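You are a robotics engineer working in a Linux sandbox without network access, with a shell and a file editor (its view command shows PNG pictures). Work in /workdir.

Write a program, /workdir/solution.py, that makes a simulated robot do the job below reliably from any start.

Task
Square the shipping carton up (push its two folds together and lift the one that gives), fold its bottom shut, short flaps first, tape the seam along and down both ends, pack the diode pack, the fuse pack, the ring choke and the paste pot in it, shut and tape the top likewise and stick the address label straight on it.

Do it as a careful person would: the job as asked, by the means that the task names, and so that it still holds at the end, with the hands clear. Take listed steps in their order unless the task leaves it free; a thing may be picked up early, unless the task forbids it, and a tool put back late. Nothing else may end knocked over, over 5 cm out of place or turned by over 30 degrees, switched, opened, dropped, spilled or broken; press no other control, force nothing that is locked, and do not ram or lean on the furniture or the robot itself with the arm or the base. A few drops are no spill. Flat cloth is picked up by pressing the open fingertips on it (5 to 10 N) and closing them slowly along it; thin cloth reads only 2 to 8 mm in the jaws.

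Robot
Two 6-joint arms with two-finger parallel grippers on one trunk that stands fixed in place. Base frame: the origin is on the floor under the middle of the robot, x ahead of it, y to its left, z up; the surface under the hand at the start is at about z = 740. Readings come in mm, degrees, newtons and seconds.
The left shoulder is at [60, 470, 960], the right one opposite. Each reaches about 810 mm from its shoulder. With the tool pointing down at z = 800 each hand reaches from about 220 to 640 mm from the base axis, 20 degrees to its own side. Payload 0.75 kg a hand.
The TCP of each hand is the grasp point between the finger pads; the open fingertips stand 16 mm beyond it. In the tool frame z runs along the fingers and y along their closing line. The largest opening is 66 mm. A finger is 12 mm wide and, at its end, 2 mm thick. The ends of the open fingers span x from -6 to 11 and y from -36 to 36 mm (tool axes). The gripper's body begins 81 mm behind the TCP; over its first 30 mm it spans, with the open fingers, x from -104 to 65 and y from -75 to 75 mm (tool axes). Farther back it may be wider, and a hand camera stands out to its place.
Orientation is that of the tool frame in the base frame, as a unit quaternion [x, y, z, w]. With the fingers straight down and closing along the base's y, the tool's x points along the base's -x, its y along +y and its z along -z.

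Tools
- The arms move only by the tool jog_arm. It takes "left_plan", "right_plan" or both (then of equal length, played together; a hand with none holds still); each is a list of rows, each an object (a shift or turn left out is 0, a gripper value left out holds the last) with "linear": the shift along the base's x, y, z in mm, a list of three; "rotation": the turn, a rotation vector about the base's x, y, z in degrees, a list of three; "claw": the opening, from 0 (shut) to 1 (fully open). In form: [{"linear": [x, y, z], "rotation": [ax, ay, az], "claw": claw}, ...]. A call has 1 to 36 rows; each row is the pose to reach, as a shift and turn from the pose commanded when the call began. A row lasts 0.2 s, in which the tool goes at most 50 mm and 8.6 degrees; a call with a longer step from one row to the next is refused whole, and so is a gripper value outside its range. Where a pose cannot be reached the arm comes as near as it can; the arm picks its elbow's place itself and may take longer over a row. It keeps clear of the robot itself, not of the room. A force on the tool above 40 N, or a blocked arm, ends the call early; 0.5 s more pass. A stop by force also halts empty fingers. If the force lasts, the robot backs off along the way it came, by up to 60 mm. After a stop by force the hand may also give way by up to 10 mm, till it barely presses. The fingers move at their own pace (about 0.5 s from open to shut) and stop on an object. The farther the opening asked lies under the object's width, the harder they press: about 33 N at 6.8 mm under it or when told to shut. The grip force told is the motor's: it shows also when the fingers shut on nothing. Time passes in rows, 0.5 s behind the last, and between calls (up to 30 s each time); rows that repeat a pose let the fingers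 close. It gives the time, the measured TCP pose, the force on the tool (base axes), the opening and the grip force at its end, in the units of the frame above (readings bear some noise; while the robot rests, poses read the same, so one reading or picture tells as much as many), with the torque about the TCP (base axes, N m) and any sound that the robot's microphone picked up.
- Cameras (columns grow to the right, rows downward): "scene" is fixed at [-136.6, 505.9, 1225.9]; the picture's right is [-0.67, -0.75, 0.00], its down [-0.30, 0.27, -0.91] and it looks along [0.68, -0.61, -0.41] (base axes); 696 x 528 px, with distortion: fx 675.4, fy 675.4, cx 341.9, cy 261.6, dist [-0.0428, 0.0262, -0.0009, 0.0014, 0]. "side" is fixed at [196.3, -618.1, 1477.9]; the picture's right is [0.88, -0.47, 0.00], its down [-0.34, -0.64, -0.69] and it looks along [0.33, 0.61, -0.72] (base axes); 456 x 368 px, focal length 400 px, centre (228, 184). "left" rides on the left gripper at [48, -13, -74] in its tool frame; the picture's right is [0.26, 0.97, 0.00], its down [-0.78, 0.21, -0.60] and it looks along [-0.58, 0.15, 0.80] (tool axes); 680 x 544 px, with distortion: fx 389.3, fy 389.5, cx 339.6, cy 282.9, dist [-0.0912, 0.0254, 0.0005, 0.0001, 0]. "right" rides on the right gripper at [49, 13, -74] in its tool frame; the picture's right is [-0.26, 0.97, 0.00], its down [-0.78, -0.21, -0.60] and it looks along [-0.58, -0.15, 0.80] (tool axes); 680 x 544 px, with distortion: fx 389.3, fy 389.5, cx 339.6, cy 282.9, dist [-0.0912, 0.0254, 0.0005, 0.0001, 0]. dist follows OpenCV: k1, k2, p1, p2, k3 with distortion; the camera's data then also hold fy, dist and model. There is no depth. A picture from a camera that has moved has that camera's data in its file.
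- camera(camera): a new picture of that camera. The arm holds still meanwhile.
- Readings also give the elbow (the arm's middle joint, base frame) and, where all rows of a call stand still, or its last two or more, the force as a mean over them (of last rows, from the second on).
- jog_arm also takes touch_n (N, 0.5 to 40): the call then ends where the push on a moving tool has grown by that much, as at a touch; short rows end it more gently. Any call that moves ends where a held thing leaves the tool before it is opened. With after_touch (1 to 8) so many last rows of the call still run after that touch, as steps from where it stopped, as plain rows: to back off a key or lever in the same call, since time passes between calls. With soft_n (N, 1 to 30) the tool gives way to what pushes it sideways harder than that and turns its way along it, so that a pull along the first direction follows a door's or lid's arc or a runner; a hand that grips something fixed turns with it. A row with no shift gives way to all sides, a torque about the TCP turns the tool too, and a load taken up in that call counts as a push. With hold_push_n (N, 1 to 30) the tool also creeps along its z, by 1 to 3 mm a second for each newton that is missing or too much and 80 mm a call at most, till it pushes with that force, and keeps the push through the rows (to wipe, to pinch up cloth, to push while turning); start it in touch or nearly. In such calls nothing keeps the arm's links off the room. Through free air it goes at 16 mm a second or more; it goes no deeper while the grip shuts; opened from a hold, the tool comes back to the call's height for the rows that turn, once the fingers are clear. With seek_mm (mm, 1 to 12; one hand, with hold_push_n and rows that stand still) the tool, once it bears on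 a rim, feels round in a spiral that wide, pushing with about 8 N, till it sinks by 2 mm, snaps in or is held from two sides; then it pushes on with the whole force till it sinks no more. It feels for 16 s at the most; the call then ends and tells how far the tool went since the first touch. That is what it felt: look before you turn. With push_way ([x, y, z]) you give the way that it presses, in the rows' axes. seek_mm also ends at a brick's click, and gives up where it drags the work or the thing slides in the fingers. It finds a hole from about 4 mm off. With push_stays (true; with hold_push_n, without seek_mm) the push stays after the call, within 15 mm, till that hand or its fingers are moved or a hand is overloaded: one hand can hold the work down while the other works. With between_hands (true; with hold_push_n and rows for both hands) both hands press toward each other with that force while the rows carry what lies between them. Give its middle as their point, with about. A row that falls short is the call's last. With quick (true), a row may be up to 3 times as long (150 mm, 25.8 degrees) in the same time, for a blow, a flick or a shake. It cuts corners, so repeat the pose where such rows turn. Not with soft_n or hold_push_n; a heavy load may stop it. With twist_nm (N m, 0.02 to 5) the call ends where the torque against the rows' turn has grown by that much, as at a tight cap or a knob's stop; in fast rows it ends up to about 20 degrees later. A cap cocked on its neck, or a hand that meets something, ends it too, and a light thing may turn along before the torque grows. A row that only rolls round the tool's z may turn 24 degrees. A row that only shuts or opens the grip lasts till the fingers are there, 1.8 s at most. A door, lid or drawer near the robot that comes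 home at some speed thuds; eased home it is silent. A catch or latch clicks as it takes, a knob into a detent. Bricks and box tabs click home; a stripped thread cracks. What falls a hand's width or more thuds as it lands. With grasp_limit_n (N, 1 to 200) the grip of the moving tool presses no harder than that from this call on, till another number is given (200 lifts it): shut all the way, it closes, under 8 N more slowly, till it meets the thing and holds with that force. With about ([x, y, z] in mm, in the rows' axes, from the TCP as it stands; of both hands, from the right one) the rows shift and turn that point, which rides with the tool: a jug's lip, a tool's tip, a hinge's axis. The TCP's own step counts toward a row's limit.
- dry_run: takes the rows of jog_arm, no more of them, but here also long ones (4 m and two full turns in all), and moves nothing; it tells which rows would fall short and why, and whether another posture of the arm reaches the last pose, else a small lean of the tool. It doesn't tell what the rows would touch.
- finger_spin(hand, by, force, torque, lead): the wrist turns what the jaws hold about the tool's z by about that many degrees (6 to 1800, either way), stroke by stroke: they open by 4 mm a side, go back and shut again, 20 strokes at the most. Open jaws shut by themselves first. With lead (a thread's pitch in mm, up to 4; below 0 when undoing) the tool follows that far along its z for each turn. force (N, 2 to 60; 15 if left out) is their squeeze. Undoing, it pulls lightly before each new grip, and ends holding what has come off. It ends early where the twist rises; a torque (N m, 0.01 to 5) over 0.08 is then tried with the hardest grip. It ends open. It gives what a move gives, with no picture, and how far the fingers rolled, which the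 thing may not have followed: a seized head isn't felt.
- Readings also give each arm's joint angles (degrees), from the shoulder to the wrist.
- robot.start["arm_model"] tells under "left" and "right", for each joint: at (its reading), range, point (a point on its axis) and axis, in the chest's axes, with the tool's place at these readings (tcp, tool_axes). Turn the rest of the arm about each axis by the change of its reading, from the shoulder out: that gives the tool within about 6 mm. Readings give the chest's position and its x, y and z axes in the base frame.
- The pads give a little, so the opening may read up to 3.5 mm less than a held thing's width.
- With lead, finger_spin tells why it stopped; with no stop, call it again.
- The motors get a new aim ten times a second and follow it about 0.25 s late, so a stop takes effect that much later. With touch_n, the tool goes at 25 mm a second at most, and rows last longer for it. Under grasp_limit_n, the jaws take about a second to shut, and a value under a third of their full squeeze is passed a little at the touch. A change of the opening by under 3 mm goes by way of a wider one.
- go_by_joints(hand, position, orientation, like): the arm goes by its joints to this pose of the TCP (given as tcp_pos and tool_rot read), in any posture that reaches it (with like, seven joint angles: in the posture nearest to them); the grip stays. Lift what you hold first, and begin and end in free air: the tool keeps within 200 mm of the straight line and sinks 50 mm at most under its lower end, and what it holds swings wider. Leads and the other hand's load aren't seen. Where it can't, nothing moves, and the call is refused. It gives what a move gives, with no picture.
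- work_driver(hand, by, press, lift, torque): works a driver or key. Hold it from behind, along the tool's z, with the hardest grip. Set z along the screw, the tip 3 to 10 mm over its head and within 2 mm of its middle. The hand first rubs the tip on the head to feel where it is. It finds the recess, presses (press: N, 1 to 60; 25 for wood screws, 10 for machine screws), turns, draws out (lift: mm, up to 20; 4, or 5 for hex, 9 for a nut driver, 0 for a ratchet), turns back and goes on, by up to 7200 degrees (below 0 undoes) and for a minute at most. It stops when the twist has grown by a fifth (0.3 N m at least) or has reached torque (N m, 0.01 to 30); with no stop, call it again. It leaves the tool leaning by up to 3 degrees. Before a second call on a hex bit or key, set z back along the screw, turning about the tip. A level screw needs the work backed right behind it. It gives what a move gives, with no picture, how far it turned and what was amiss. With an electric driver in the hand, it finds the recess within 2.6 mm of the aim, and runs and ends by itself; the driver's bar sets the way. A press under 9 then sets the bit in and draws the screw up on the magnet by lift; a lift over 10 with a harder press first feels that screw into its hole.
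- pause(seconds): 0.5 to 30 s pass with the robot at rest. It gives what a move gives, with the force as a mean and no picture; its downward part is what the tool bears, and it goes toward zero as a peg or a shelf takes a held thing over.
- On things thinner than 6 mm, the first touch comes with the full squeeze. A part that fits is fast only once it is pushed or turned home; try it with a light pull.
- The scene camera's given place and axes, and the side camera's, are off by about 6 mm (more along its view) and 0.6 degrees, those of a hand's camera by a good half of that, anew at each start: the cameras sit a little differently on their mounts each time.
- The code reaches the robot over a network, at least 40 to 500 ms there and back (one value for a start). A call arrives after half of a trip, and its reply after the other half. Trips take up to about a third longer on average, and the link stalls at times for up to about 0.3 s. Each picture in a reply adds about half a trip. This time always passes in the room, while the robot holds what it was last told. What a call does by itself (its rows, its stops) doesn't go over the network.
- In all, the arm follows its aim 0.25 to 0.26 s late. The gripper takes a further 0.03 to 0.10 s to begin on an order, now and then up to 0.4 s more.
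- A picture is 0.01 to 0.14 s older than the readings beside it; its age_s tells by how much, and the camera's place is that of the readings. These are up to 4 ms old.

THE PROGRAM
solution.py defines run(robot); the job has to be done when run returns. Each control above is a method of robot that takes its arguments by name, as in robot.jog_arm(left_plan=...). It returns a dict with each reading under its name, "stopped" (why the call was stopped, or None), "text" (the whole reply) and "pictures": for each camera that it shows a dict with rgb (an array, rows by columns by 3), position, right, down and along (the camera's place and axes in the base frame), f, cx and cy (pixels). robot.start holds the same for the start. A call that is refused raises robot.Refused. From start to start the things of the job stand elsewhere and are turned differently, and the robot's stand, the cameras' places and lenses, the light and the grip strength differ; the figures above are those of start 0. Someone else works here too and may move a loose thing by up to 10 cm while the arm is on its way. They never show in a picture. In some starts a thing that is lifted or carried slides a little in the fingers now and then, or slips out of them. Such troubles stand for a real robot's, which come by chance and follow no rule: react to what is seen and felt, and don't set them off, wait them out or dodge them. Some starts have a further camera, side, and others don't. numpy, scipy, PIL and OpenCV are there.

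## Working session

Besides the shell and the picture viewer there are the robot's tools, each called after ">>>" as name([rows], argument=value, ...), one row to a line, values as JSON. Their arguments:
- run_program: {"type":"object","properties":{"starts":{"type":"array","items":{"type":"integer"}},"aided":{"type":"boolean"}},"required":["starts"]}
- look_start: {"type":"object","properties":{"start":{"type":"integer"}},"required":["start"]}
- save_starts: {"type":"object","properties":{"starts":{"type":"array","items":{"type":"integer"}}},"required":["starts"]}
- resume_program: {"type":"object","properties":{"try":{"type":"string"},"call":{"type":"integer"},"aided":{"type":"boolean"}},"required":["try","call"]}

Start 0 reads:
t: 0.0
left_tcp_pos: [306.7, 175.4, 1059.8]
left_tool_rot: [0.002, 1.0, 0.006, -0.004]
left_ft_force: [-0.1, -0.5, 0.1]
left_moment: [0.01, -0.02, 0.01]
left_finger_gap: 65.9
left_grip_force: 0.0
left_joint angles: [50.0, 5.3, 0.0, 83.5, 0.0, 92.1, 49.8]
left_elbow: [115.2, 404.1, 1252.5]
right_tcp_pos: [280.6, -65.1, 1064.9]
right_tool_rot: [-0.002, 1.0, -0.006, -0.003]
right_ft_force: [-0.3, 0.6, -0.2]
right_moment: [0.02, -0.03, -0.03]
right_finger_gap: 66.2
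right_grip_force: 0.0
right_joint angles: [61.4, 22.1, 0.0, 58.5, 0.0, 100.2, 61.2]
right_elbow: [138.4, -323.7, 1218.3]
chest position: [-0.1, 0.2, 960.2]
chest axes: [[1.0, -0.0004, 0.0], [0.0004, 1.0, 0.0], [0.0, 0.0, 1.0]]
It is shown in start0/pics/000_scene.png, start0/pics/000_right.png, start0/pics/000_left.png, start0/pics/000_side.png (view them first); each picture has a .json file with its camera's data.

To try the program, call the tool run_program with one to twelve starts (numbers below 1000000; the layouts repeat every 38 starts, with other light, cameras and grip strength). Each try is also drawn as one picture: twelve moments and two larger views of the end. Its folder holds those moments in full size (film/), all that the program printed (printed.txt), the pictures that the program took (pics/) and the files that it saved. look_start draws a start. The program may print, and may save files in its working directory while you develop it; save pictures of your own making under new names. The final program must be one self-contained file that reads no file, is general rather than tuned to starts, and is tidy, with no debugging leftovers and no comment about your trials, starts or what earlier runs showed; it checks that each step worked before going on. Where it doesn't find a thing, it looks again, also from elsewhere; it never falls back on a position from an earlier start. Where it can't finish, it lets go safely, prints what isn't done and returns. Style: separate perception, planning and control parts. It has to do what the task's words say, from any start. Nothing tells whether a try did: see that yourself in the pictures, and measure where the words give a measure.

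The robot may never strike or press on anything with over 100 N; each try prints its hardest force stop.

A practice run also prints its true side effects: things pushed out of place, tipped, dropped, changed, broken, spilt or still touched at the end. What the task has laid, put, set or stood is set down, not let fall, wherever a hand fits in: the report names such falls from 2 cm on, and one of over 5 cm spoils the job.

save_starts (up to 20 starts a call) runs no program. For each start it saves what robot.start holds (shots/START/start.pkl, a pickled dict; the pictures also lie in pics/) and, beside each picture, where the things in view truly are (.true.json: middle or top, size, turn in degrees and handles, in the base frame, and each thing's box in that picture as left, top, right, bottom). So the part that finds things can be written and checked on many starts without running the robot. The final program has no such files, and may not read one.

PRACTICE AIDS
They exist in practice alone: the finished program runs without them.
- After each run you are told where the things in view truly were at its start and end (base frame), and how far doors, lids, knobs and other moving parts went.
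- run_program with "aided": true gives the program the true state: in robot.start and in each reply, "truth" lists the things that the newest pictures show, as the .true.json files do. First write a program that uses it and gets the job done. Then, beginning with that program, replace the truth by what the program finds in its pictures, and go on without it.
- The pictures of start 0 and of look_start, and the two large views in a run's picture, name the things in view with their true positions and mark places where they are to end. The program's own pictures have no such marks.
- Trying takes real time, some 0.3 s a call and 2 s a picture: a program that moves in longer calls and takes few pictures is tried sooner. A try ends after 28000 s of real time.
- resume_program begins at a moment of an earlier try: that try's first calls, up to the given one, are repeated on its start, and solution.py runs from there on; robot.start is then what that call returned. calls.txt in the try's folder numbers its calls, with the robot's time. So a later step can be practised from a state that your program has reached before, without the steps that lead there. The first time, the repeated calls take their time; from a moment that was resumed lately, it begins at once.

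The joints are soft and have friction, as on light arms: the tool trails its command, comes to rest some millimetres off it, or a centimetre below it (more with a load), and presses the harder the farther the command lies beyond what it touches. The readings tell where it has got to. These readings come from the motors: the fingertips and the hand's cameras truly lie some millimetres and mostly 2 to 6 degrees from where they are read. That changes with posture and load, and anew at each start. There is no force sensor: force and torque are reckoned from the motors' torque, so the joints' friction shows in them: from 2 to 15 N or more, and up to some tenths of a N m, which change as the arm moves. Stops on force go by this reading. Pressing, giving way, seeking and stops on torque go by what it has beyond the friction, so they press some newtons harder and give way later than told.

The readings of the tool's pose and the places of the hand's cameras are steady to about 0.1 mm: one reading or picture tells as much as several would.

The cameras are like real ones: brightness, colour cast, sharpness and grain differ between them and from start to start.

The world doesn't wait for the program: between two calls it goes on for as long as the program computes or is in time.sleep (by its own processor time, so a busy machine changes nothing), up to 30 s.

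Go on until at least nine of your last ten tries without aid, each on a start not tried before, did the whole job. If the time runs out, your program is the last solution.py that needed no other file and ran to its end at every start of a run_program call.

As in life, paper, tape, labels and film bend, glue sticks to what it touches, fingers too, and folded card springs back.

```bash
cd /workdir; ls -laR . | head -50; cat start0/pics/*.json; nproc; free -g; python3 -V; pip list 2>/dev/null
```

```text
.:
total 16
drwxr-xr-x  4 agent agent 4096 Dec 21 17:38 .
drwxr-xr-x 22 root  root  4096 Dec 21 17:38 ..
drwxr-xr-x  2 agent agent 4096 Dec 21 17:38 pics
drwxr-xr-x  3 agent agent 4096 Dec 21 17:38 start0

./pics:
total 8
drwxr-xr-x 2 agent agent 4096 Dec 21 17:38 .
drwxr-xr-x 4 agent agent 4096 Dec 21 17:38 ..

./start0:
total 12
drwxr-xr-x 3 agent agent 4096 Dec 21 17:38 .
drwxr-xr-x 4 agent agent 4096 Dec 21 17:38 ..
drwxr-xr-x 2 agent agent 4096 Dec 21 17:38 pics

./start0/pics:
total 1620
drwxr-xr-x 2 agent agent   4096 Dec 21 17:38 .
drwxr-xr-x 3 agent agent   4096 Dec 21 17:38 ..
-rw-r--r-- 1 agent agent    274 Jan  1  1970 000_left.json
-rw-r--r-- 1 agent agent 461839 Jan  1  1970 000_left.png
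-rw-r--r-- 1 agent agent    276 Jan  1  1970 000_right.json
-rw-r--r-- 1 agent agent 446352 Jan  1  1970 000_right.png
-rw-r--r-- 1 agent agent    277 Jan  1  1970 000_scene.json
-rw-r--r-- 1 agent agent 468891 Jan  1  1970 000_scene.png
-rw-r--r-- 1 agent agent    196 Jan  1  1970 000_side.json
-rw-r--r-- 1 agent agent 252681 Jan  1  1970 000_side.png
{"position": [259.0, 162.0, 1133.6], "right": [-0.2519, 0.9677, 0.0137], "down": [0.7831, 0.1955, 0.5903], "along": [0.5686, 0.1594, -0.8071], "f": 389.3, "cx": 339.6, "cy": 282.9, "fy": 389.5, "dist": [-0.0912, 0.0254, 0.0005, 0.0001, 0], "model": "radial", "age_s": 0.043}{"position": [233.0, -51.4, 1139.1], "right": [0.2537, 0.9672, -0.0141], "down": [0.7804, -0.1961, 0.5938], "along": [0.5715, -0.1616, -0.8045], "f": 389.3, "cx": 339.6, "cy": 282.9, "fy": 389.5, "dist": [-0.0912, 0.0254, 0.0005, 0.0001, 0], "model": "radial", "age_s": 0.038}{"position": [-136.6, 505.9, 1225.9], "right": [-0.6669, -0.7451, 0.0], "down": [-0.3021, 0.2704, -0.9141], "along": [0.6811, -0.6096, -0.4055], "f": 675.4, "cx": 341.9, "cy": 261.6, "fy": 675.4, "dist": [-0.0428, 0.0262, -0.0009, 0.0014, 0], "model": "radial", "age_s": 0.032}{"position": [196.3, -618.1, 1477.9], "right": [0.8805, -0.474, 0.0], "down": [-0.3434, -0.6379, -0.6893], "along": [0.3267, 0.6069, -0.7245], "f": 400.5, "cx": 228.0, "cy": 184.0, "age_s": 0.017}2
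               total        used        free      shared  buff/cache   available
Mem:               3           0           3           0           0           3
Swap:              0           0           0
Python 3.13.15
```

View /workdir/start0/pics/000_scene.png

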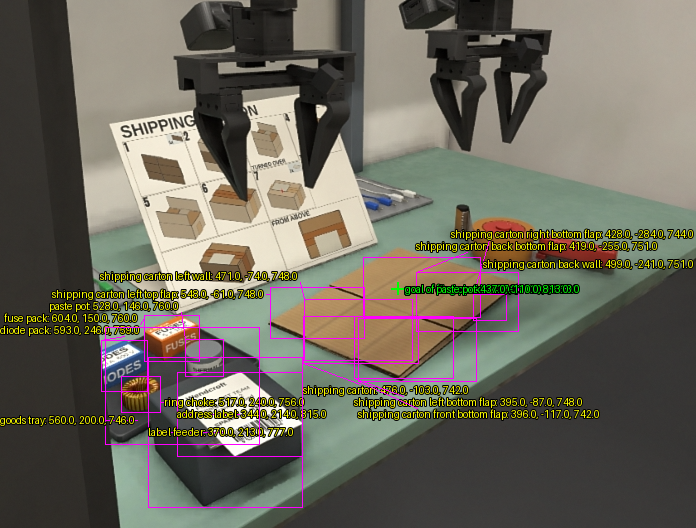

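View /workdir/start0/pics/000_right.png

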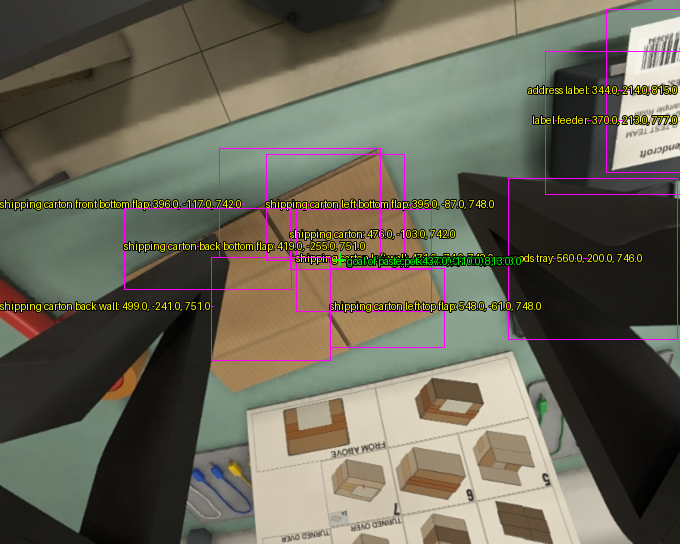

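View /workdir/start0/pics/000_left.png

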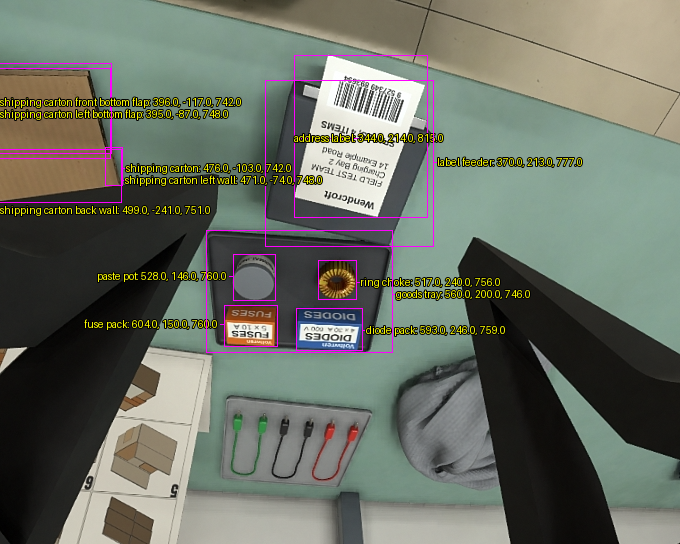

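View /workdir/start0/pics/000_side.png

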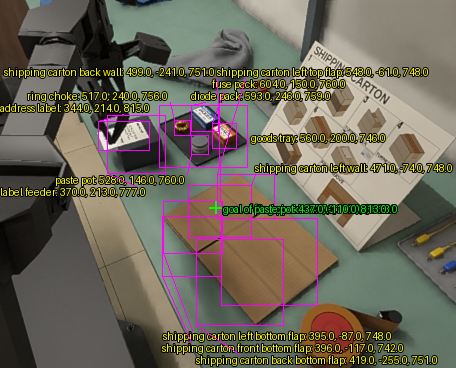

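>>> save_starts(starts=[0,1,2,3,4,5,6,7,8,9,10,11,12,13,14,15,16,17,18,19])

```text
shots/0: start.pkl, pics/000_scene.true.json, pics/000_right.true.json, pics/000_left.true.json, pics/000_side.true.json
shots/1: start.pkl, pics/000_scene.true.json, pics/000_right.true.json, pics/000_left.true.json, pics/000_side.true.json
shots/2: start.pkl, pics/000_scene.true.json, pics/000_right.true.json, pics/000_left.true.json, pics/000_side.true.json
shots/3: start.pkl, pics/000_scene.true.json, pics/000_right.true.json, pics/000_left.true.json, pics/000_side.true.json
shots/4: start.pkl, pics/000_scene.true.json, pics/000_right.true.json, pics/000_left.true.json, pics/000_side.true.json
shots/5: start.pkl, pics/000_scene.true.json, pics/000_right.true.json, pics/000_left.true.json, pics/000_side.true.json
shots/6: start.pkl, pics/000_scene.true.json, pics/000_right.true.json, pics/000_left.true.json, pics/000_side.true.json
shots/7: start.pkl, pics/000_scene.true.json, pics/000_right.true.json, pics/000_left.true.json, pics/000_side.true.json
shots/8: start.pkl, pics/000_scene.true.json, pics/000_right.true.json, pics/000_left.true.json, pics/000_side.true.json
shots/9: start.pkl, pics/000_scene.true.json, pics/000_right.true.json, pics/000_left.true.json, pics/000_side.true.json
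shots/10: start.pkl, pics/000_scene.true.json, pics/000_right.true.json, pics/000_left.true.json, pics/000_side.true.json
shots/11: start.pkl, pics/000_scene.true.json, pics/000_right.true.json, pics/000_left.true.json, pics/000_side.true.json
shots/12: start.pkl, pics/000_scene.true.json, pics/000_right.true.json, pics/000_left.true.json, pics/000_side.true.json
shots/13: start.pkl, pics/000_scene.true.json, pics/000_right.true.json, pics/000_left.true.json, pics/000_side.true.json
shots/14: start.pkl, pics/000_scene.true.json, pics/000_right.true.json, pics/000_left.true.json, pics/000_side.true.json
shots/15: start.pkl, pics/000_scene.true.json, pics/000_right.true.json, pics/000_left.true.json, pics/000_side.true.json
shots/16: start.pkl, pics/000_scene.true.json, pics/000_right.true.json, pics/000_left.true.json, pics/000_side.true.json
shots/17: start.pkl, pics/000_scene.true.json, pics/000_right.true.json, pics/000_left.true.json, pics/000_side.true.json
shots/18: start.pkl, pics/000_scene.true.json, pics/000_right.true.json, pics/000_left.true.json, pics/000_side.true.json
shots/19: start.pkl, pics/000_scene.true.json, pics/000_right.true.json, pics/000_left.true.json, pics/000_side.true.json
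```

>>> save_starts(starts=[20,21,22,23,24,25,26,27,28,29,30,31,32,33,34,35,36,37])

```text
shots/20: start.pkl, pics/000_scene.true.json, pics/000_right.true.json, pics/000_left.true.json, pics/000_side.true.json
shots/21: start.pkl, pics/000_scene.true.json, pics/000_right.true.json, pics/000_left.true.json, pics/000_side.true.json
shots/22: start.pkl, pics/000_scene.true.json, pics/000_right.true.json, pics/000_left.true.json, pics/000_side.true.json
shots/23: start.pkl, pics/000_scene.true.json, pics/000_right.true.json, pics/000_left.true.json, pics/000_side.true.json
shots/24: start.pkl, pics/000_scene.true.json, pics/000_right.true.json, pics/000_left.true.json, pics/000_side.true.json
shots/25: start.pkl, pics/000_scene.true.json, pics/000_right.true.json, pics/000_left.true.json, pics/000_side.true.json
shots/26: start.pkl, pics/000_scene.true.json, pics/000_right.true.json, pics/000_left.true.json, pics/000_side.true.json
shots/27: start.pkl, pics/000_scene.true.json, pics/000_right.true.json, pics/000_left.true.json, pics/000_side.true.json
shots/28: start.pkl, pics/000_scene.true.json, pics/000_right.true.json, pics/000_left.true.json, pics/000_side.true.json
shots/29: start.pkl, pics/000_scene.true.json, pics/000_right.true.json, pics/000_left.true.json, pics/000_side.true.json
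shots/30: start.pkl, pics/000_scene.true.json, pics/000_right.true.json, pics/000_left.true.json, pics/000_side.true.json
shots/31: start.pkl, pics/000_scene.true.json, pics/000_right.true.json, pics/000_left.true.json, pics/000_side.true.json
shots/32: start.pkl, pics/000_scene.true.json, pics/000_right.true.json, pics/000_left.true.json, pics/000_side.true.json
shots/33: start.pkl, pics/000_scene.true.json, pics/000_right.true.json, pics/000_left.true.json, pics/000_side.true.json
shots/34: start.pkl, pics/000_scene.true.json, pics/000_right.true.json, pics/000_left.true.json, pics/000_side.true.json
shots/35: start.pkl, pics/000_scene.true.json, pics/000_right.true.json, pics/000_left.true.json, pics/000_side.true.json
shots/36: start.pkl, pics/000_scene.true.json, pics/000_right.true.json, pics/000_left.true.json, pics/000_side.true.json
shots/37: start.pkl, pics/000_scene.true.json, pics/000_right.true.json, pics/000_left.true.json, pics/000_side.true.json
```

```bash
cd /workdir; ls -R shots/0; cat shots/0/pics/*.true.json; python3 -c "
import pickle
d=pickle.load(open('shots/0/start.pkl','rb'))
for k,v in d.items():
    if k=='pictures':
        for c,p in v.items(): print(c,{a:(b if a!='rgb' else b.shape) for a,b in p.items()})
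    else: print(k,v)
"; python3 -c "
import numpy,scipy,cv2,PIL
print(numpy.__version__,scipy.__version__,cv2.__version__,PIL.__version__)
import matplotlib"
```

```text
shots/0:
pics
start.pkl

shots/0/pics:
000_left.json
000_left.png
000_left.true.json
000_right.json
000_right.png
000_right.true.json
000_scene.json
000_scene.png
000_scene.true.json
000_side.json
000_side.png
000_side.true.json
{"time_s": 0.0, "things": [{"name": "shipping carton", "centre": [476.0, -103.0, 742.0], "size": [200.0, 91.0, 4.0], "yaw": -80.0, "tilt": 0, "foot_top_z": [740.0, 743.0], "box": [105, 147, 122, 185]}, {"name": "diode pack", "centre": [593.0, 246.0, 759.0], "size": [80.0, 45.0, 28.0], "yaw": -83.0, "tilt": 0, "foot_top_z": [745.0, 773.0], "box": [296, 308, 362, 350]}, {"name": "shipping carton inside", "top": [437.0, -110.0, 813.0], "size": [188.0, 128.0], "yaw": -80.0}, {"name": "fuse pack", "centre": [604.0, 150.0, 760.0], "size": [60.0, 40.0, 30.0], "yaw": -83.0, "tilt": 0, "foot_top_z": [745.0, 775.0], "box": [224, 305, 277, 346]}, {"name": "ring choke", "centre": [517.0, 240.0, 756.0], "size": [46.0, 46.0, 22.0], "yaw": -83.0, "tilt": 0, "foot_top_z": [745.0, 767.0], "box": [318, 260, 356, 299]}, {"name": "paste pot", "centre": [528.0, 146.0, 760.0], "size": [46.0, 46.0, 30.0], "yaw": -83.0, "tilt": 0, "foot_top_z": [745.0, 775.0], "box": [233, 254, 275, 300]}, {"name": "address label", "centre": [344.0, 214.0, 815.0], "size": [76.0, 114.0, 0.0], "yaw": -93.0, "tilt": 0, "foot_top_z": [814.0, 816.0], "box": [294, 55, 427, 217]}, {"name": "label feeder", "centre": [370.0, 213.0, 777.0], "size": [120.0, 118.0, 75.0], "yaw": -93.0, "tilt": 0, "foot_top_z": [740.0, 815.0], "box": [265, 80, 433, 246]}, {"name": "shipping carton left bottom flap", "centre": [395.0, -87.0, 748.0],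 "handles": [[372.0, -113.0, 749.0]], "moves": "turns", "axis": [0.17, -0.99, 0.03], "pivot": [430.0, -81.0, 748.0], "now": 0.0, "shut_open": [90.0, 0.0], "box": [-21, 68, 110, 158]}, {"name": "shipping carton front bottom flap", "centre": [396.0, -117.0, 742.0], "handles": [[364.0, -90.0, 742.0]], "moves": "turns", "axis": [-0.17, 0.99, 0.0], "pivot": [431.0, -111.0, 742.0], "now": 0.0, "shut_open": [90.0, 0.0], "box": [-20, 63, 111, 153]}, {"name": "shipping carton left wall", "centre": [471.0, -74.0, 748.0], "moves": "turns", "axis": [-0.99, -0.17, 0.0], "pivot": [483.0, -143.0, 749.0], "now": 2.0, "shut_open": [90.0, 0.0], "box": [-22, 149, 121, 202]}, {"name": "shipping carton back bottom flap", "centre": [419.0, -255.0, 751.0], "handles": [[398.0, -291.0, 751.0]], "moves": "turns", "axis": [0.17, -0.99, 0.0], "pivot": [454.0, -249.0, 751.0], "now": 0.0, "shut_open": [90.0, 0.0]}, {"name": "goods tray", "centre": [560.0, 200.0, 746.0], "size": [210.0, 170.0, 12.0], "yaw": -83.0, "tilt": 0, "foot_top_z": [740.0, 752.0], "box": [206, 230, 392, 352]}, {"name": "shipping carton left top flap", "centre": [548.0, -61.0, 748.0], "handles": [[574.0, -56.0, 748.0]], "moves": "turns", "axis": [-0.17, 0.99, -0.03], "pivot": [512.0, -67.0, 748.0], "now": 0.0, "shut_open": [90.0, 0.0]}, {"name": "shipping carton right bottom flap", "centre": [428.0, -284.0, 744.0], "handles": [[397.0, -266.0, 743.0]], "moves": "turns", "axis": [-0.17, 0.99, -0.03], "pivot": [463.0, -278.0, 744.0], "now": -0.0, "shut_open": [90.0, 0.0]}, {"name": "shipping carton back wall", "centre": [499.0, -241.0, 751.0], "moves": "turns", "axis": [-0.99, -0.17, 0.0], "pivot": [516.0, -340.0, 749.0], "now": 178.0, "shut_open": [90.0, 0.0], "box": [-22, 180, -10, 204]}]}{"time_s": 0.0, "things": [{"name": "shipping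 carton", "centre": [476.0, -103.0, 742.0], "size": [200.0, 91.0, 4.0], "yaw": -80.0, "tilt": 0, "foot_top_z": [740.0, 743.0], "box": [290, 205, 431, 269]}, {"name": "diode pack", "centre": [593.0, 246.0, 759.0], "size": [80.0, 45.0, 28.0], "yaw": -83.0, "tilt": 0, "foot_top_z": [745.0, 773.0]}, {"name": "shipping carton inside", "top": [437.0, -110.0, 813.0], "size": [188.0, 128.0], "yaw": -80.0}, {"name": "fuse pack", "centre": [604.0, 150.0, 760.0], "size": [60.0, 40.0, 30.0], "yaw": -83.0, "tilt": 0, "foot_top_z": [745.0, 775.0]}, {"name": "ring choke", "centre": [517.0, 240.0, 756.0], "size": [46.0, 46.0, 22.0], "yaw": -83.0, "tilt": 0, "foot_top_z": [745.0, 767.0]}, {"name": "paste pot", "centre": [528.0, 146.0, 760.0], "size": [46.0, 46.0, 30.0], "yaw": -83.0, "tilt": 0, "foot_top_z": [745.0, 775.0]}, {"name": "address label", "centre": [344.0, 214.0, 815.0], "size": [76.0, 114.0, 0.0], "yaw": -93.0, "tilt": 0, "foot_top_z": [814.0, 816.0], "box": [606, 9, 700, 172]}, {"name": "label feeder", "centre": [370.0, 213.0, 777.0], "size": [120.0, 118.0, 75.0], "yaw": -93.0, "tilt": 0, "foot_top_z": [740.0, 815.0], "box": [545, 51, 701, 194]}, {"name": "shipping carton left bottom flap", "centre": [395.0, -87.0, 748.0], "handles": [[372.0, -113.0, 749.0]], "moves": "turns", "axis": [0.17, -0.99, 0.03], "pivot": [430.0, -81.0, 748.0], "now": 0.0, "shut_open": [90.0, 0.0], "box": [266, 154, 404, 260]}, {"name": "shipping carton front bottom flap", "centre": [396.0, -117.0, 742.0], "handles": [[364.0, -90.0, 742.0]], "moves": "turns", "axis": [-0.17, 0.99, 0.0], "pivot": [431.0, -111.0, 742.0], "now": 0.0, "shut_open": [90.0, 0.0], "box": [219, 148, 380, 257]}, {"name": "shipping carton left wall", "centre": [471.0, -74.0, 748.0], "moves": "turns", "axis": [-0.99, -0.17, 0.0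], "pivot": [483.0, -143.0, 749.0], "now": 2.0, "shut_open": [90.0, 0.0], "box": [296, 209, 431, 311]}, {"name": "shipping carton back bottom flap", "centre": [419.0, -255.0, 751.0], "handles": [[398.0, -291.0, 751.0]], "moves": "turns", "axis": [0.17, -0.99, 0.0], "pivot": [454.0, -249.0, 751.0], "now": 0.0, "shut_open": [90.0, 0.0], "box": [124, 208, 291, 289]}, {"name": "goods tray", "centre": [560.0, 200.0, 746.0], "size": [210.0, 170.0, 12.0], "yaw": -83.0, "tilt": 0, "foot_top_z": [740.0, 752.0], "box": [508, 178, 677, 339]}, {"name": "shipping carton left top flap", "centre": [548.0, -61.0, 748.0], "handles": [[574.0, -56.0, 748.0]], "moves": "turns", "axis": [-0.17, 0.99, -0.03], "pivot": [512.0, -67.0, 748.0], "now": 0.0, "shut_open": [90.0, 0.0], "box": [330, 268, 444, 347]}, {"name": "shipping carton right bottom flap", "centre": [428.0, -284.0, 744.0], "handles": [[397.0, -266.0, 743.0]], "moves": "turns", "axis": [-0.17, 0.99, -0.03], "pivot": [463.0, -278.0, 744.0], "now": -0.0, "shut_open": [90.0, 0.0]}, {"name": "shipping carton back wall", "centre": [499.0, -241.0, 751.0], "moves": "turns", "axis": [-0.99, -0.17, 0.0], "pivot": [516.0, -340.0, 749.0], "now": 178.0, "shut_open": [90.0, 0.0], "box": [211, 257, 330, 360]}]}{"time_s": 0.0, "things": [{"name": "shipping carton", "centre": [476.0, -103.0, 742.0], "size": [200.0, 91.0, 4.0], "yaw": -80.0, "tilt": 0, "foot_top_z": [740.0, 743.0], "box": [303, 316, 418, 363]}, {"name": "diode pack", "centre": [593.0, 246.0, 759.0], "size": [80.0, 45.0, 28.0], "yaw": -83.0, "tilt": 0, "foot_top_z": [745.0, 773.0], "box": [101, 340, 147, 391]}, {"name": "shipping carton inside", "top": [437.0, -110.0, 813.0], "size": [188.0, 128.0], "yaw": -80.0}, {"name": "fuse pack", "centre": [604.0, 150.0, 760.0], "size": [60.0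, 40.0, 30.0], "yaw": -83.0, "tilt": 0, "foot_top_z": [745.0, 775.0], "box": [144, 315, 199, 361]}, {"name": "ring choke", "centre": [517.0, 240.0, 756.0], "size": [46.0, 46.0, 22.0], "yaw": -83.0, "tilt": 0, "foot_top_z": [745.0, 767.0], "box": [121, 376, 160, 412]}, {"name": "paste pot", "centre": [528.0, 146.0, 760.0], "size": [46.0, 46.0, 30.0], "yaw": -83.0, "tilt": 0, "foot_top_z": [745.0, 775.0], "box": [185, 339, 223, 376]}, {"name": "address label", "centre": [344.0, 214.0, 815.0], "size": [76.0, 114.0, 0.0], "yaw": -93.0, "tilt": 0, "foot_top_z": [814.0, 816.0], "box": [177, 372, 302, 456]}, {"name": "label feeder", "centre": [370.0, 213.0, 777.0], "size": [120.0, 118.0, 75.0], "yaw": -93.0, "tilt": 0, "foot_top_z": [740.0, 815.0], "box": [148, 357, 302, 507]}, {"name": "shipping carton left bottom flap", "centre": [395.0, -87.0, 748.0], "handles": [[372.0, -113.0, 749.0]], "moves": "turns", "axis": [0.17, -0.99, 0.03], "pivot": [430.0, -81.0, 748.0], "now": 0.0, "shut_open": [90.0, 0.0], "box": [354, 316, 453, 378]}, {"name": "shipping carton front bottom flap", "centre": [396.0, -117.0, 742.0], "handles": [[364.0, -90.0, 742.0]], "moves": "turns", "axis": [-0.17, 0.99, 0.0], "pivot": [431.0, -111.0, 742.0], "now": 0.0, "shut_open": [90.0, 0.0], "box": [358, 318, 476, 381]}, {"name": "shipping carton left wall", "centre": [471.0, -74.0, 748.0], "moves": "turns", "axis": [-0.99, -0.17, 0.0], "pivot": [483.0, -143.0, 749.0], "now": 2.0, "shut_open": [90.0, 0.0], "box": [304, 299, 412, 360]}, {"name": "shipping carton back bottom flap", "centre": [419.0, -255.0, 751.0], "handles": [[398.0, -291.0, 751.0]], "moves": "turns", "axis": [0.17, -0.99, 0.0], "pivot": [454.0, -249.0, 751.0], "now": 0.0, "shut_open": [90.0, 0.0], "box": [416, 272, 518, 331]}, {"name": "goods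 tray", "centre": [560.0, 200.0, 746.0], "size": [210.0, 170.0, 12.0], "yaw": -83.0, "tilt": 0, "foot_top_z": [740.0, 752.0], "box": [105, 327, 259, 444]}, {"name": "shipping carton left top flap", "centre": [548.0, -61.0, 748.0], "handles": [[574.0, -56.0, 748.0]], "moves": "turns", "axis": [-0.17, 0.99, -0.03], "pivot": [512.0, -67.0, 748.0], "now": 0.0, "shut_open": [90.0, 0.0], "box": [270, 287, 364, 338]}, {"name": "shipping carton right bottom flap", "centre": [428.0, -284.0, 744.0], "handles": [[397.0, -266.0, 743.0]], "moves": "turns", "axis": [-0.17, 0.99, -0.03], "pivot": [463.0, -278.0, 744.0], "now": -0.0, "shut_open": [90.0, 0.0], "box": [473, 294, 506, 320]}, {"name": "shipping carton back wall", "centre": [499.0, -241.0, 751.0], "moves": "turns", "axis": [-0.99, -0.17, 0.0], "pivot": [516.0, -340.0, 749.0], "now": 178.0, "shut_open": [90.0, 0.0], "box": [363, 257, 480, 317]}]}{"time_s": 0.0, "things": [{"name": "shipping carton", "centre": [476.0, -103.0, 742.0], "size": [200.0, 91.0, 4.0], "yaw": -80.0, "tilt": 0, "foot_top_z": [740.0, 743.0]}, {"name": "diode pack", "centre": [593.0, 246.0, 759.0], "size": [80.0, 45.0, 28.0], "yaw": -83.0, "tilt": 0, "foot_top_z": [745.0, 773.0], "box": [191, 105, 219, 131]}, {"name": "shipping carton inside", "top": [437.0, -110.0, 813.0], "size": [188.0, 128.0], "yaw": -80.0}, {"name": "fuse pack", "centre": [604.0, 150.0, 760.0], "size": [60.0, 40.0, 30.0], "yaw": -83.0, "tilt": 0, "foot_top_z": [745.0, 775.0], "box": [212, 123, 236, 148]}, {"name": "ring choke", "centre": [517.0, 240.0, 756.0], "size": [46.0, 46.0, 22.0], "yaw": -83.0, "tilt": 0, "foot_top_z": [745.0, 767.0], "box": [174, 120, 190, 135]}, {"name": "paste pot", "centre": [528.0, 146.0, 760.0], "size": [46.0, 46.0, 30.0], "yaw": -83.0, "tilt": 0, "foot_top_z":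 [745.0, 775.0], "box": [191, 135, 208, 154]}, {"name": "address label", "centre": [344.0, 214.0, 815.0], "size": [76.0, 114.0, 0.0], "yaw": -93.0, "tilt": 0, "foot_top_z": [814.0, 816.0], "box": [98, 121, 149, 150]}, {"name": "label feeder", "centre": [370.0, 213.0, 777.0], "size": [120.0, 118.0, 75.0], "yaw": -93.0, "tilt": 0, "foot_top_z": [740.0, 815.0], "box": [107, 115, 165, 173]}, {"name": "shipping carton left bottom flap", "centre": [395.0, -87.0, 748.0], "handles": [[372.0, -113.0, 749.0]], "moves": "turns", "axis": [0.17, -0.99, 0.03], "pivot": [430.0, -81.0, 748.0], "now": 0.0, "shut_open": [90.0, 0.0], "box": [163, 201, 222, 253]}, {"name": "shipping carton front bottom flap", "centre": [396.0, -117.0, 742.0], "handles": [[364.0, -90.0, 742.0]], "moves": "turns", "axis": [-0.17, 0.99, 0.0], "pivot": [431.0, -111.0, 742.0], "now": 0.0, "shut_open": [90.0, 0.0], "box": [162, 216, 221, 276]}, {"name": "shipping carton left wall", "centre": [471.0, -74.0, 748.0], "moves": "turns", "axis": [-0.99, -0.17, 0.0], "pivot": [483.0, -143.0, 749.0], "now": 2.0, "shut_open": [90.0, 0.0], "box": [188, 185, 251, 237]}, {"name": "shipping carton back bottom flap", "centre": [419.0, -255.0, 751.0], "handles": [[398.0, -291.0, 751.0]], "moves": "turns", "axis": [0.17, -0.99, 0.0], "pivot": [454.0, -249.0, 751.0], "now": 0.0, "shut_open": [90.0, 0.0], "box": [196, 239, 283, 325]}, {"name": "goods tray", "centre": [560.0, 200.0, 746.0], "size": [210.0, 170.0, 12.0], "yaw": -83.0, "tilt": 0, "foot_top_z": [740.0, 752.0], "box": [159, 105, 247, 167]}, {"name": "shipping carton left top flap", "centre": [548.0, -61.0, 748.0], "handles": [[574.0, -56.0, 748.0]], "moves": "turns", "axis": [-0.17, 0.99, -0.03], "pivot": [512.0, -67.0, 748.0], "now": 0.0, "shut_open": [90.0, 0.0], "box":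 [217, 174, 274, 218]}, {"name": "shipping carton right bottom flap", "centre": [428.0, -284.0, 744.0], "handles": [[397.0, -266.0, 743.0]], "moves": "turns", "axis": [-0.17, 0.99, -0.03], "pivot": [463.0, -278.0, 744.0], "now": -0.0, "shut_open": [90.0, 0.0]}, {"name": "shipping carton back wall", "centre": [499.0, -241.0, 751.0], "moves": "turns", "axis": [-0.99, -0.17, 0.0], "pivot": [516.0, -340.0, 749.0], "now": 178.0, "shut_open": [90.0, 0.0], "box": [221, 218, 317, 305]}]}stopped None
text t: 0.0
left_tcp_pos: [306.7, 175.4, 1059.8]
left_tool_rot: [0.002, 1.0, 0.006, -0.004]
left_ft_force: [-0.1, -0.5, 0.1]
left_moment: [0.01, -0.02, 0.01]
left_finger_gap: 65.9
left_grip_force: 0.0
left_joint angles: [50.0, 5.3, 0.0, 83.5, 0.0, 92.1, 49.8]
left_elbow: [115.2, 404.1, 1252.5]
right_tcp_pos: [280.6, -65.1, 1064.9]
right_tool_rot: [-0.002, 1.0, -0.006, -0.003]
right_ft_force: [-0.3, 0.6, -0.2]
right_moment: [0.02, -0.03, -0.03]
right_finger_gap: 66.2
right_grip_force: 0.0
right_joint angles: [61.4, 22.1, 0.0, 58.5, 0.0, 100.2, 61.2]
right_elbow: [138.4, -323.7, 1218.3]
chest position: [-0.1, 0.2, 960.2]
chest axes: [[1.0, -0.0004, 0.0], [0.0004, 1.0, 0.0], [0.0, 0.0, 1.0]]
t 0.0
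left_tcp_pos [306.7, 175.4, 1059.8]
left_tool_rot [0.002, 1.0, 0.006, -0.004]
left_ft_force [-0.1, -0.5, 0.1]
left_moment [0.01, -0.02, 0.01]
left_finger_gap 65.9
left_grip_force 0.0
left_joint angles [50.0, 5.3, 0.0, 83.5, 0.0, 92.1, 49.8]
left_elbow [115.2, 404.1, 1252.5]
right_tcp_pos [280.6, -65.1, 1064.9]
right_tool_rot [-0.002, 1.0, -0.006, -0.003]
right_ft_force [-0.3, 0.6, -0.2]
right_moment [0.02, -0.03, -0.03]
right_finger_gap 66.2
right_grip_force 0.0
right_joint angles [61.4, 22.1, 0.0, 58.5, 0.0, 100.2, 61.2]
right_elbow [138.4, -323.7, 1218.3]
chest position [-0.1, 0.2, 960.2]
chest axes [[1.0, -0.0004, 0.0], [0.0004, 1.0, 0.0], [0.0, 0.0, 1.0]]
scene {'position': array([-136.6,  505.9, 1225.9]), 'right': array([-0.6669, -0.7451,  0.    ]), 'down': array([-0.3021,  0.2704, -0.9141]), 'along': array([ 0.6811, -0.6096, -0.4055]), 'f': 675.4, 'cx': 341.9, 'cy': 261.6, 'fy': 675.4, 'dist': array([-0.0428,  0.0262, -0.0009,  0.0014,  0.    ]), 'model': 'radial', 'age_s': 0.032, 'rgb': (528, 696, 3)}
right {'position': array([ 233. ,  -51.4, 1139.1]), 'right': array([ 0.2537,  0.9672, -0.0141]), 'down': array([ 0.7804, -0.1961,  0.5938]), 'along': array([ 0.5715, -0.1616, -0.8045]), 'f': 389.3, 'cx': 339.6, 'cy': 282.9, 'fy': 389.5, 'dist': array([-0.0912,  0.0254,  0.0005,  0.0001,  0.    ]), 'model': 'radial', 'age_s': 0.038, 'rgb': (544, 680, 3)}
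left {'position': array([ 259. ,  162. , 1133.6]), 'right': array([-0.2519,  0.9677,  0.0137]), 'down': array([0.7831, 0.1955, 0.5903]), 'along': array([ 0.5686,  0.1594, -0.8071]), 'f': 389.3, 'cx': 339.6, 'cy': 282.9, 'fy': 389.5, 'dist': array([-0.0912,  0.0254,  0.0005,  0.0001,  0.    ]), 'model': 'radial', 'age_s': 0.043, 'rgb': (544, 680, 3)}
side {'position': array([ 196.3, -618.1, 1477.9]), 'right': array([ 0.8805, -0.474 ,  0.    ]), 'down': array([-0.3434, -0.6379, -0.6893]), 'along': array([ 0.3267,  0.6069, -0.7245]), 'f': 400.5, 'cx': 228.0, 'cy': 184.0, 'age_s': 0.017, 'rgb': (368, 456, 3)}
arm_model {'left': {'at': [50.04, 5.32, 0.0, 83.49, 0.02, 92.06, 49.8], 'range': [[-175.0, 175.0], [-104.0, 70.0], [0.0, 0.0], [2.0, 178.0], [-175.0, 175.0], [-105.0, 126.0], [-175.0, 175.0]], 'point': [[60.0, 470.0, -48.0], [60.0, 470.0, 0.0], [60.0, 470.0, 0.0], [115.9, 403.2, 293.2], [244.4, 250.0, 297.3], [308.6, 173.3, 299.4], [307.6, 174.5, 194.7]], 'axis': [[0.0, 0.0, -1.0], [0.7665, 0.6423, 0.0], [0.0, 0.0, 0.0], [0.7665, 0.6423, 0.0], [-0.6422, 0.7663, -0.0208], [0.7665, 0.6423, -0.0003], [0.01, -0.0114, 0.9999]], 'slides': [False, False, False, False, False, False, False], 'tcp': [306.7, 175.6, 99.7], 'tool_axes': [[-1.0, 0.0033, 0.0092], [0.0034, 0.9999, 0.0114], [-0.0092, 0.0114, -0.9999]]}, 'right': {'at': [61.44, 22.07, 0.0, 58.54, -0.03, 100.18, 61.21], 'range': [[-175.0, 175.0], [-104.0, 70.0], [0.0, 0.0], [2.0, 178.0], [-175.0, 175.0], [-105.0, 126.0], [-175.0, 175.0]], 'point': [[60.0, -470.0, -48.0], [60.0, -470.0, 0.0], [60.0, -470.0, 0.0], [140.3, -322.5, 255.7], [234.6, -149.2, 288.3], [281.8, -62.6, 304.6], [281.1, -63.9, 199.9]], 'axis': [[0.0, 0.0, 1.0], [-0.8783, 0.4781, 0.0], [0.0, 0.0, 0.0], [-0.8783, 0.4781, 0.0], [0.4717, 0.8665, 0.1632], [-0.8783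, 0.4782, -0.0005], [-0.0062, -0.0123, -0.9999]], 'slides': [False, False, False, False, False, False, False], 'tcp': [280.6, -65.0, 104.9], 'tool_axes': [[-1.0, -0.0031, 0.0054], [-0.0032, 0.9999, -0.0123], [-0.0054, -0.0123, -0.9999]]}}
2.3.5 1.16.1 4.12.0 12.3.0Traceback (most recent call last):
  File "<string>", line 4, in <module>
    import matplotlib
ModuleNotFoundError: No module named 'matplotlib'
```

```bash
cd /workdir; mkdir -p tmp; cat > tools.py <<'E'
import numpy as np, cv2, pickle, json, glob
from PIL import Image
def mont(ims, cols, path, scale=1.0):
    ims=[np.array(Image.open(i).convert('RGB')) if isinstance(i,str) else i for i in ims]
    ims=[cv2.resize(i,None,fx=scale,fy=scale,interpolation=cv2.INTER_AREA if scale<1 else cv2.INTER_CUBIC) if scale!=1 else i for i in ims]
    h=max(i.shape[0] for i in ims); w=max(i.shape[1] for i in ims)
    rows=(len(ims)+cols-1)//cols
    o=np.zeros((rows*h,cols*w,3),np.uint8)
    for k,i in enumerate(ims):
        r,c=divmod(k,cols); o[r*h:r*h+i.shape[0],c*w:c*w+i.shape[1]]=i
    Image.fromarray(o).save(path)
def crop(p,box,s):
    i=np.array(Image.open(p).convert('RGB')) if isinstance(p,str) else p
    return cv2.resize(i[box[1]:box[3],box[0]:box[2]],None,fx=s,fy=s,interpolation=cv2.INTER_CUBIC)
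E
python3 -c "
from tools import *
mont([f'shots/0/pics/000_{c}.png' for c in ['scene','right','left','side']],2,'tmp/a.png',1.3)
mont([f'shots/{s}/pics/000_scene.png' for s in range(1,13)],4,'tmp/b.png',0.7)
for s in range(38):
    T={}
    for f in glob.glob(f'shots/{s}/pics/*.true.json'):
        for t in json.load(open(f))['things']: T[t['name']]=t
    d=pickle.load(open(f'shots/{s}/start.pkl','rb'))
    print(s,[ (k[:12],t.get('centre',t.get('top')),t.get('size'),t.get('yaw')) for k,t in T.items() if k in ('shipping carton','shipping carton inside','label feeder','goods tray') or 'tape' in k], list(d['pictures']))
"
```

```text
0 [('shipping car', [476.0, -103.0, 742.0], [200.0, 91.0, 4.0], -80.0), ('shipping car', [437.0, -110.0, 813.0], [188.0, 128.0], -80.0), ('label feeder', [370.0, 213.0, 777.0], [120.0, 118.0, 75.0], -93.0), ('goods tray', [560.0, 200.0, 746.0], [210.0, 170.0, 12.0], -83.0)] ['scene', 'right', 'left', 'side']
1 [('shipping car', [465.0, -10.0, 742.0], [200.0, 91.0, 4.0], -76.0), ('shipping car', [426.0, -19.0, 813.0], [188.0, 128.0], -76.0), ('label feeder', [357.0, 206.0, 777.0], [120.0, 118.0, 75.0], -91.0), ('goods tray', [565.0, 260.0, 746.0], [210.0, 170.0, 12.0], -83.0)] ['scene', 'right', 'left', 'side']
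2 [('shipping car', [407.0, -47.0, 742.0], [200.0, 91.0, 4.0], -84.0), ('shipping car', [367.0, -52.0, 813.0], [188.0, 128.0], -84.0), ('label feeder', [366.0, 182.0, 777.0], [120.0, 118.0, 75.0], -99.0)] ['scene', 'right', 'left', 'side']
3 [('shipping car', [477.0, -161.0, 742.0], [200.0, 91.0, 4.0], -126.0), ('shipping car', [445.0, -137.0, 813.0], [188.0, 128.0], -126.0)] ['scene', 'right', 'left', 'side']
4 [('shipping car', [447.0, -115.0, 742.0], [200.0, 91.0, 4.0], -86.0), ('shipping car', [408.0, -118.0, 813.0], [188.0, 128.0], -86.0), ('label feeder', [348.0, 170.0, 777.0], [120.0, 118.0, 75.0], -84.0), ('goods tray', [520.0, 165.0, 746.0], [210.0, 170.0, 12.0], -90.0)] ['scene', 'right', 'left', 'side']
5 [('shipping car', [502.0, -166.0, 742.0], [200.0, 91.0, 4.0], -112.0), ('shipping car', [465.0, -151.0, 813.0], [188.0, 128.0], -112.0), ('label feeder', [418.0, 90.0, 777.0], [120.0, 118.0, 75.0], -84.0)] ['scene', 'right', 'left', 'side']
6 [('shipping car', [537.0, -134.0, 742.0], [200.0, 91.0, 4.0], -103.0), ('shipping car', [498.0, -125.0, 813.0], [188.0, 128.0], -103.0), ('label feeder', [379.0, 95.0, 777.0], [120.0, 118.0, 75.0], -79.0)] ['scene', 'right', 'left', 'side']
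7 [('shipping car', [467.0, -67.0, 742.0], [200.0, 91.0, 4.0], -88.0), ('shipping car', [427.0, -68.0, 813.0], [188.0, 128.0], -88.0), ('label feeder', [369.0, 219.0, 777.0], [120.0, 118.0, 75.0], -92.0), ('goods tray', [605.0, 257.0, 746.0], [210.0, 170.0, 12.0], 100.0)] ['scene', 'right', 'left', 'side']
8 [('shipping car', [478.0, -12.0, 742.0], [200.0, 91.0, 4.0], -83.0), ('shipping car', [438.0, -17.0, 813.0], [188.0, 128.0], -83.0), ('label feeder', [382.0, 238.0, 777.0], [120.0, 118.0, 75.0], -88.0), ('goods tray', [566.0, 296.0, 746.0], [210.0, 170.0, 12.0], -81.0)] ['scene', 'right', 'left', 'side']
9 [('shipping car', [477.0, -53.0, 742.0], [200.0, 91.0, 4.0], -90.0), ('shipping car', [437.0, -53.0, 813.0], [188.0, 128.0], -90.0), ('label feeder', [378.0, 259.0, 777.0], [120.0, 118.0, 75.0], -92.0), ('goods tray', [572.0, 210.0, 746.0], [210.0, 170.0, 12.0], -2.0)] ['scene', 'right', 'left', 'side']
10 [('shipping car', [518.0, -53.0, 742.0], [200.0, 91.0, 4.0], -160.0), ('shipping car', [505.0, -15.0, 813.0], [188.0, 128.0], -160.0), ('label feeder', [386.0, 240.0, 777.0], [120.0, 118.0, 75.0], -76.0), ('goods tray', [570.0, 215.0, 746.0], [210.0, 170.0, 12.0], -90.0)] ['scene', 'right', 'left', 'side']
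11 [('shipping car', [450.0, -51.0, 742.0], [200.0, 91.0, 4.0], -82.0), ('shipping car', [411.0, -57.0, 813.0], [188.0, 128.0], -82.0)] ['scene', 'right', 'left', 'side']
12 [('shipping car', [466.0, -124.0, 742.0], [200.0, 91.0, 4.0], -104.0), ('shipping car', [427.0, -115.0, 813.0], [188.0, 128.0], -104.0), ('label feeder', [363.0, 133.0, 777.0], [120.0, 118.0, 75.0], -88.0)] ['scene', 'right', 'left', 'side']
13 [('shipping car', [528.0, -190.0, 742.0], [200.0, 91.0, 4.0], -93.0), ('shipping car', [488.0, -188.0, 813.0], [188.0, 128.0], -93.0), ('label feeder', [375.0, 84.0, 777.0], [120.0, 118.0, 75.0], -72.0)] ['scene', 'right', 'left', 'side']
14 [('shipping car', [471.0, -92.0, 742.0], [200.0, 91.0, 4.0], -98.0), ('shipping car', [431.0, -87.0, 813.0], [188.0, 128.0], -98.0), ('label feeder', [376.0, 207.0, 777.0], [120.0, 118.0, 75.0], -83.0), ('goods tray', [564.0, 198.0, 746.0], [210.0, 170.0, 12.0], -90.0)] ['scene', 'right', 'left', 'side']
15 [('shipping car', [373.0, -203.0, 813.0], [188.0, 128.0], -96.0)] ['scene', 'right', 'left', 'side']
16 [('shipping car', [497.0, -196.0, 742.0], [200.0, 91.0, 4.0], -110.0), ('shipping car', [459.0, -182.0, 813.0], [188.0, 128.0], -110.0), ('label feeder', [390.0, 50.0, 777.0], [120.0, 118.0, 75.0], -90.0)] ['scene', 'right', 'left', 'side']
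17 [('shipping car', [501.0, -147.0, 742.0], [200.0, 91.0, 4.0], -95.0), ('shipping car', [461.0, -144.0, 813.0], [188.0, 128.0], -95.0), ('label feeder', [400.0, 110.0, 777.0], [120.0, 118.0, 75.0], -95.0), ('goods tray', [570.0, 165.0, 746.0], [210.0, 170.0, 12.0], -90.0)] ['scene', 'right', 'left', 'side']
18 [('shipping car', [465.0, -71.0, 742.0], [200.0, 91.0, 4.0], -81.0), ('shipping car', [426.0, -77.0, 813.0], [188.0, 128.0], -81.0), ('label feeder', [368.0, 156.0, 777.0], [120.0, 118.0, 75.0], -90.0)] ['scene', 'right', 'left', 'side']
19 [('shipping car', [492.0, -42.0, 742.0], [200.0, 91.0, 4.0], -90.0), ('shipping car', [453.0, -42.0, 813.0], [188.0, 128.0], -90.0), ('label feeder', [379.0, 155.0, 777.0], [120.0, 118.0, 75.0], -82.0)] ['scene', 'right', 'left', 'side']
20 [('shipping car', [455.0, -115.0, 742.0], [200.0, 91.0, 4.0], -90.0), ('shipping car', [415.0, -115.0, 813.0], [188.0, 128.0], -90.0)] ['scene', 'right', 'left', 'side']
21 [('shipping car', [458.0, -82.0, 742.0], [200.0, 91.0, 4.0], -81.0), ('shipping car', [419.0, -88.0, 813.0], [188.0, 128.0], -81.0), ('label feeder', [383.0, 195.0, 777.0], [120.0, 118.0, 75.0], -76.0), ('goods tray', [589.0, 156.0, 746.0], [210.0, 170.0, 12.0], 180.0)] ['scene', 'right', 'left', 'side']
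22 [('shipping car', [459.0, -131.0, 742.0], [200.0, 91.0, 4.0], -106.0), ('shipping car', [421.0, -120.0, 813.0], [188.0, 128.0], -106.0), ('label feeder', [373.0, 98.0, 777.0], [120.0, 118.0, 75.0], -101.0)] ['scene', 'right', 'left', 'side']
23 [('shipping car', [488.0, -82.0, 742.0], [200.0, 91.0, 4.0], -78.0), ('shipping car', [449.0, -90.0, 813.0], [188.0, 128.0], -78.0), ('label feeder', [423.0, 133.0, 777.0], [120.0, 118.0, 75.0], -95.0)] ['scene', 'right', 'left', 'side']
24 [('shipping car', [459.0, -164.0, 742.0], [200.0, 91.0, 4.0], -104.0), ('shipping car', [421.0, -154.0, 813.0], [188.0, 128.0], -104.0), ('label feeder', [383.0, 59.0, 777.0], [120.0, 118.0, 75.0], -67.0)] ['scene', 'right', 'left', 'side']
25 [('shipping car', [455.0, -60.0, 742.0], [200.0, 91.0, 4.0], -87.0), ('shipping car', [415.0, -62.0, 813.0], [188.0, 128.0], -87.0), ('label feeder', [374.0, 149.0, 777.0], [120.0, 118.0, 75.0], -93.0)] ['scene', 'right', 'left', 'side']
26 [('shipping car', [451.0, -78.0, 742.0], [200.0, 91.0, 4.0], -68.0), ('shipping car', [414.0, -93.0, 813.0], [188.0, 128.0], -68.0), ('label feeder', [388.0, 236.0, 777.0], [120.0, 118.0, 75.0], -102.0), ('goods tray', [581.0, 251.0, 746.0], [210.0, 170.0, 12.0], 178.0)] ['scene', 'right', 'left', 'side']
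27 [('shipping car', [388.0, -102.0, 742.0], [200.0, 91.0, 4.0], -59.0), ('shipping car', [354.0, -123.0, 813.0], [188.0, 128.0], -59.0), ('label feeder', [353.0, 149.0, 777.0], [120.0, 118.0, 75.0], -76.0)] ['scene', 'right', 'left', 'side']
28 [('shipping car', [430.0, -131.0, 742.0], [200.0, 91.0, 4.0], -82.0), ('shipping car', [391.0, -136.0, 813.0], [188.0, 128.0], -82.0), ('label feeder', [399.0, 98.0, 777.0], [120.0, 118.0, 75.0], -96.0)] ['scene', 'right', 'left', 'side']
29 [('shipping car', [477.0, -68.0, 742.0], [200.0, 91.0, 4.0], -77.0), ('shipping car', [438.0, -77.0, 813.0], [188.0, 128.0], -77.0), ('label feeder', [383.0, 140.0, 777.0], [120.0, 118.0, 75.0], -115.0), ('goods tray', [570.0, 165.0, 746.0], [210.0, 170.0, 12.0], -90.0)] ['scene', 'right', 'left', 'side']
30 [('shipping car', [393.0, -150.0, 742.0], [200.0, 91.0, 4.0], -76.0), ('shipping car', [355.0, -160.0, 813.0], [188.0, 128.0], -76.0), ('label feeder', [364.0, 121.0, 777.0], [120.0, 118.0, 75.0], -114.0)] ['scene', 'right', 'left', 'side']
31 [('shipping car', [397.0, -101.0, 742.0], [200.0, 91.0, 4.0], -93.0), ('shipping car', [358.0, -99.0, 813.0], [188.0, 128.0], -93.0), ('label feeder', [340.0, 200.0, 777.0], [120.0, 118.0, 75.0], -90.0)] ['scene', 'right', 'left', 'side']
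32 [('shipping car', [432.0, -132.0, 742.0], [200.0, 91.0, 4.0], -101.0), ('shipping car', [393.0, -124.0, 813.0], [188.0, 128.0], -101.0), ('label feeder', [386.0, 126.0, 777.0], [120.0, 118.0, 75.0], -89.0), ('goods tray', [570.0, 115.0, 746.0], [210.0, 170.0, 12.0], -90.0)] ['scene', 'right', 'left', 'side']
33 [('shipping car', [458.0, -36.0, 742.0], [200.0, 91.0, 4.0], -75.0), ('shipping car', [420.0, -46.0, 813.0], [188.0, 128.0], -75.0), ('label feeder', [384.0, 207.0, 777.0], [120.0, 118.0, 75.0], -65.0)] ['scene', 'right', 'left', 'side']
34 [('shipping car', [498.0, -49.0, 742.0], [200.0, 91.0, 4.0], -99.0), ('shipping car', [459.0, -43.0, 813.0], [188.0, 128.0], -99.0), ('label feeder', [386.0, 221.0, 777.0], [120.0, 118.0, 75.0], -61.0)] ['scene', 'right', 'left', 'side']
35 [('shipping car', [383.0, -111.0, 742.0], [200.0, 91.0, 4.0], -97.0), ('shipping car', [344.0, -106.0, 813.0], [188.0, 128.0], -97.0)] ['scene', 'right', 'left', 'side']
36 [('shipping car', [405.0, -115.0, 742.0], [200.0, 91.0, 4.0], -90.0), ('shipping car', [365.0, -115.0, 813.0], [188.0, 128.0], -90.0), ('label feeder', [340.0, 150.0, 777.0], [120.0, 118.0, 75.0], -90.0)] ['scene', 'right', 'left', 'side']
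37 [('shipping car', [405.0, -115.0, 742.0], [200.0, 91.0, 4.0], -90.0), ('shipping car', [365.0, -115.0, 813.0], [188.0, 128.0], -90.0), ('label feeder', [340.0, 150.0, 777.0], [120.0, 118.0, 75.0], -90.0), ('goods tray', [520.0, 165.0, 746.0], [210.0, 170.0, 12.0], -90.0)] ['scene', 'right', 'left', 'side']
```

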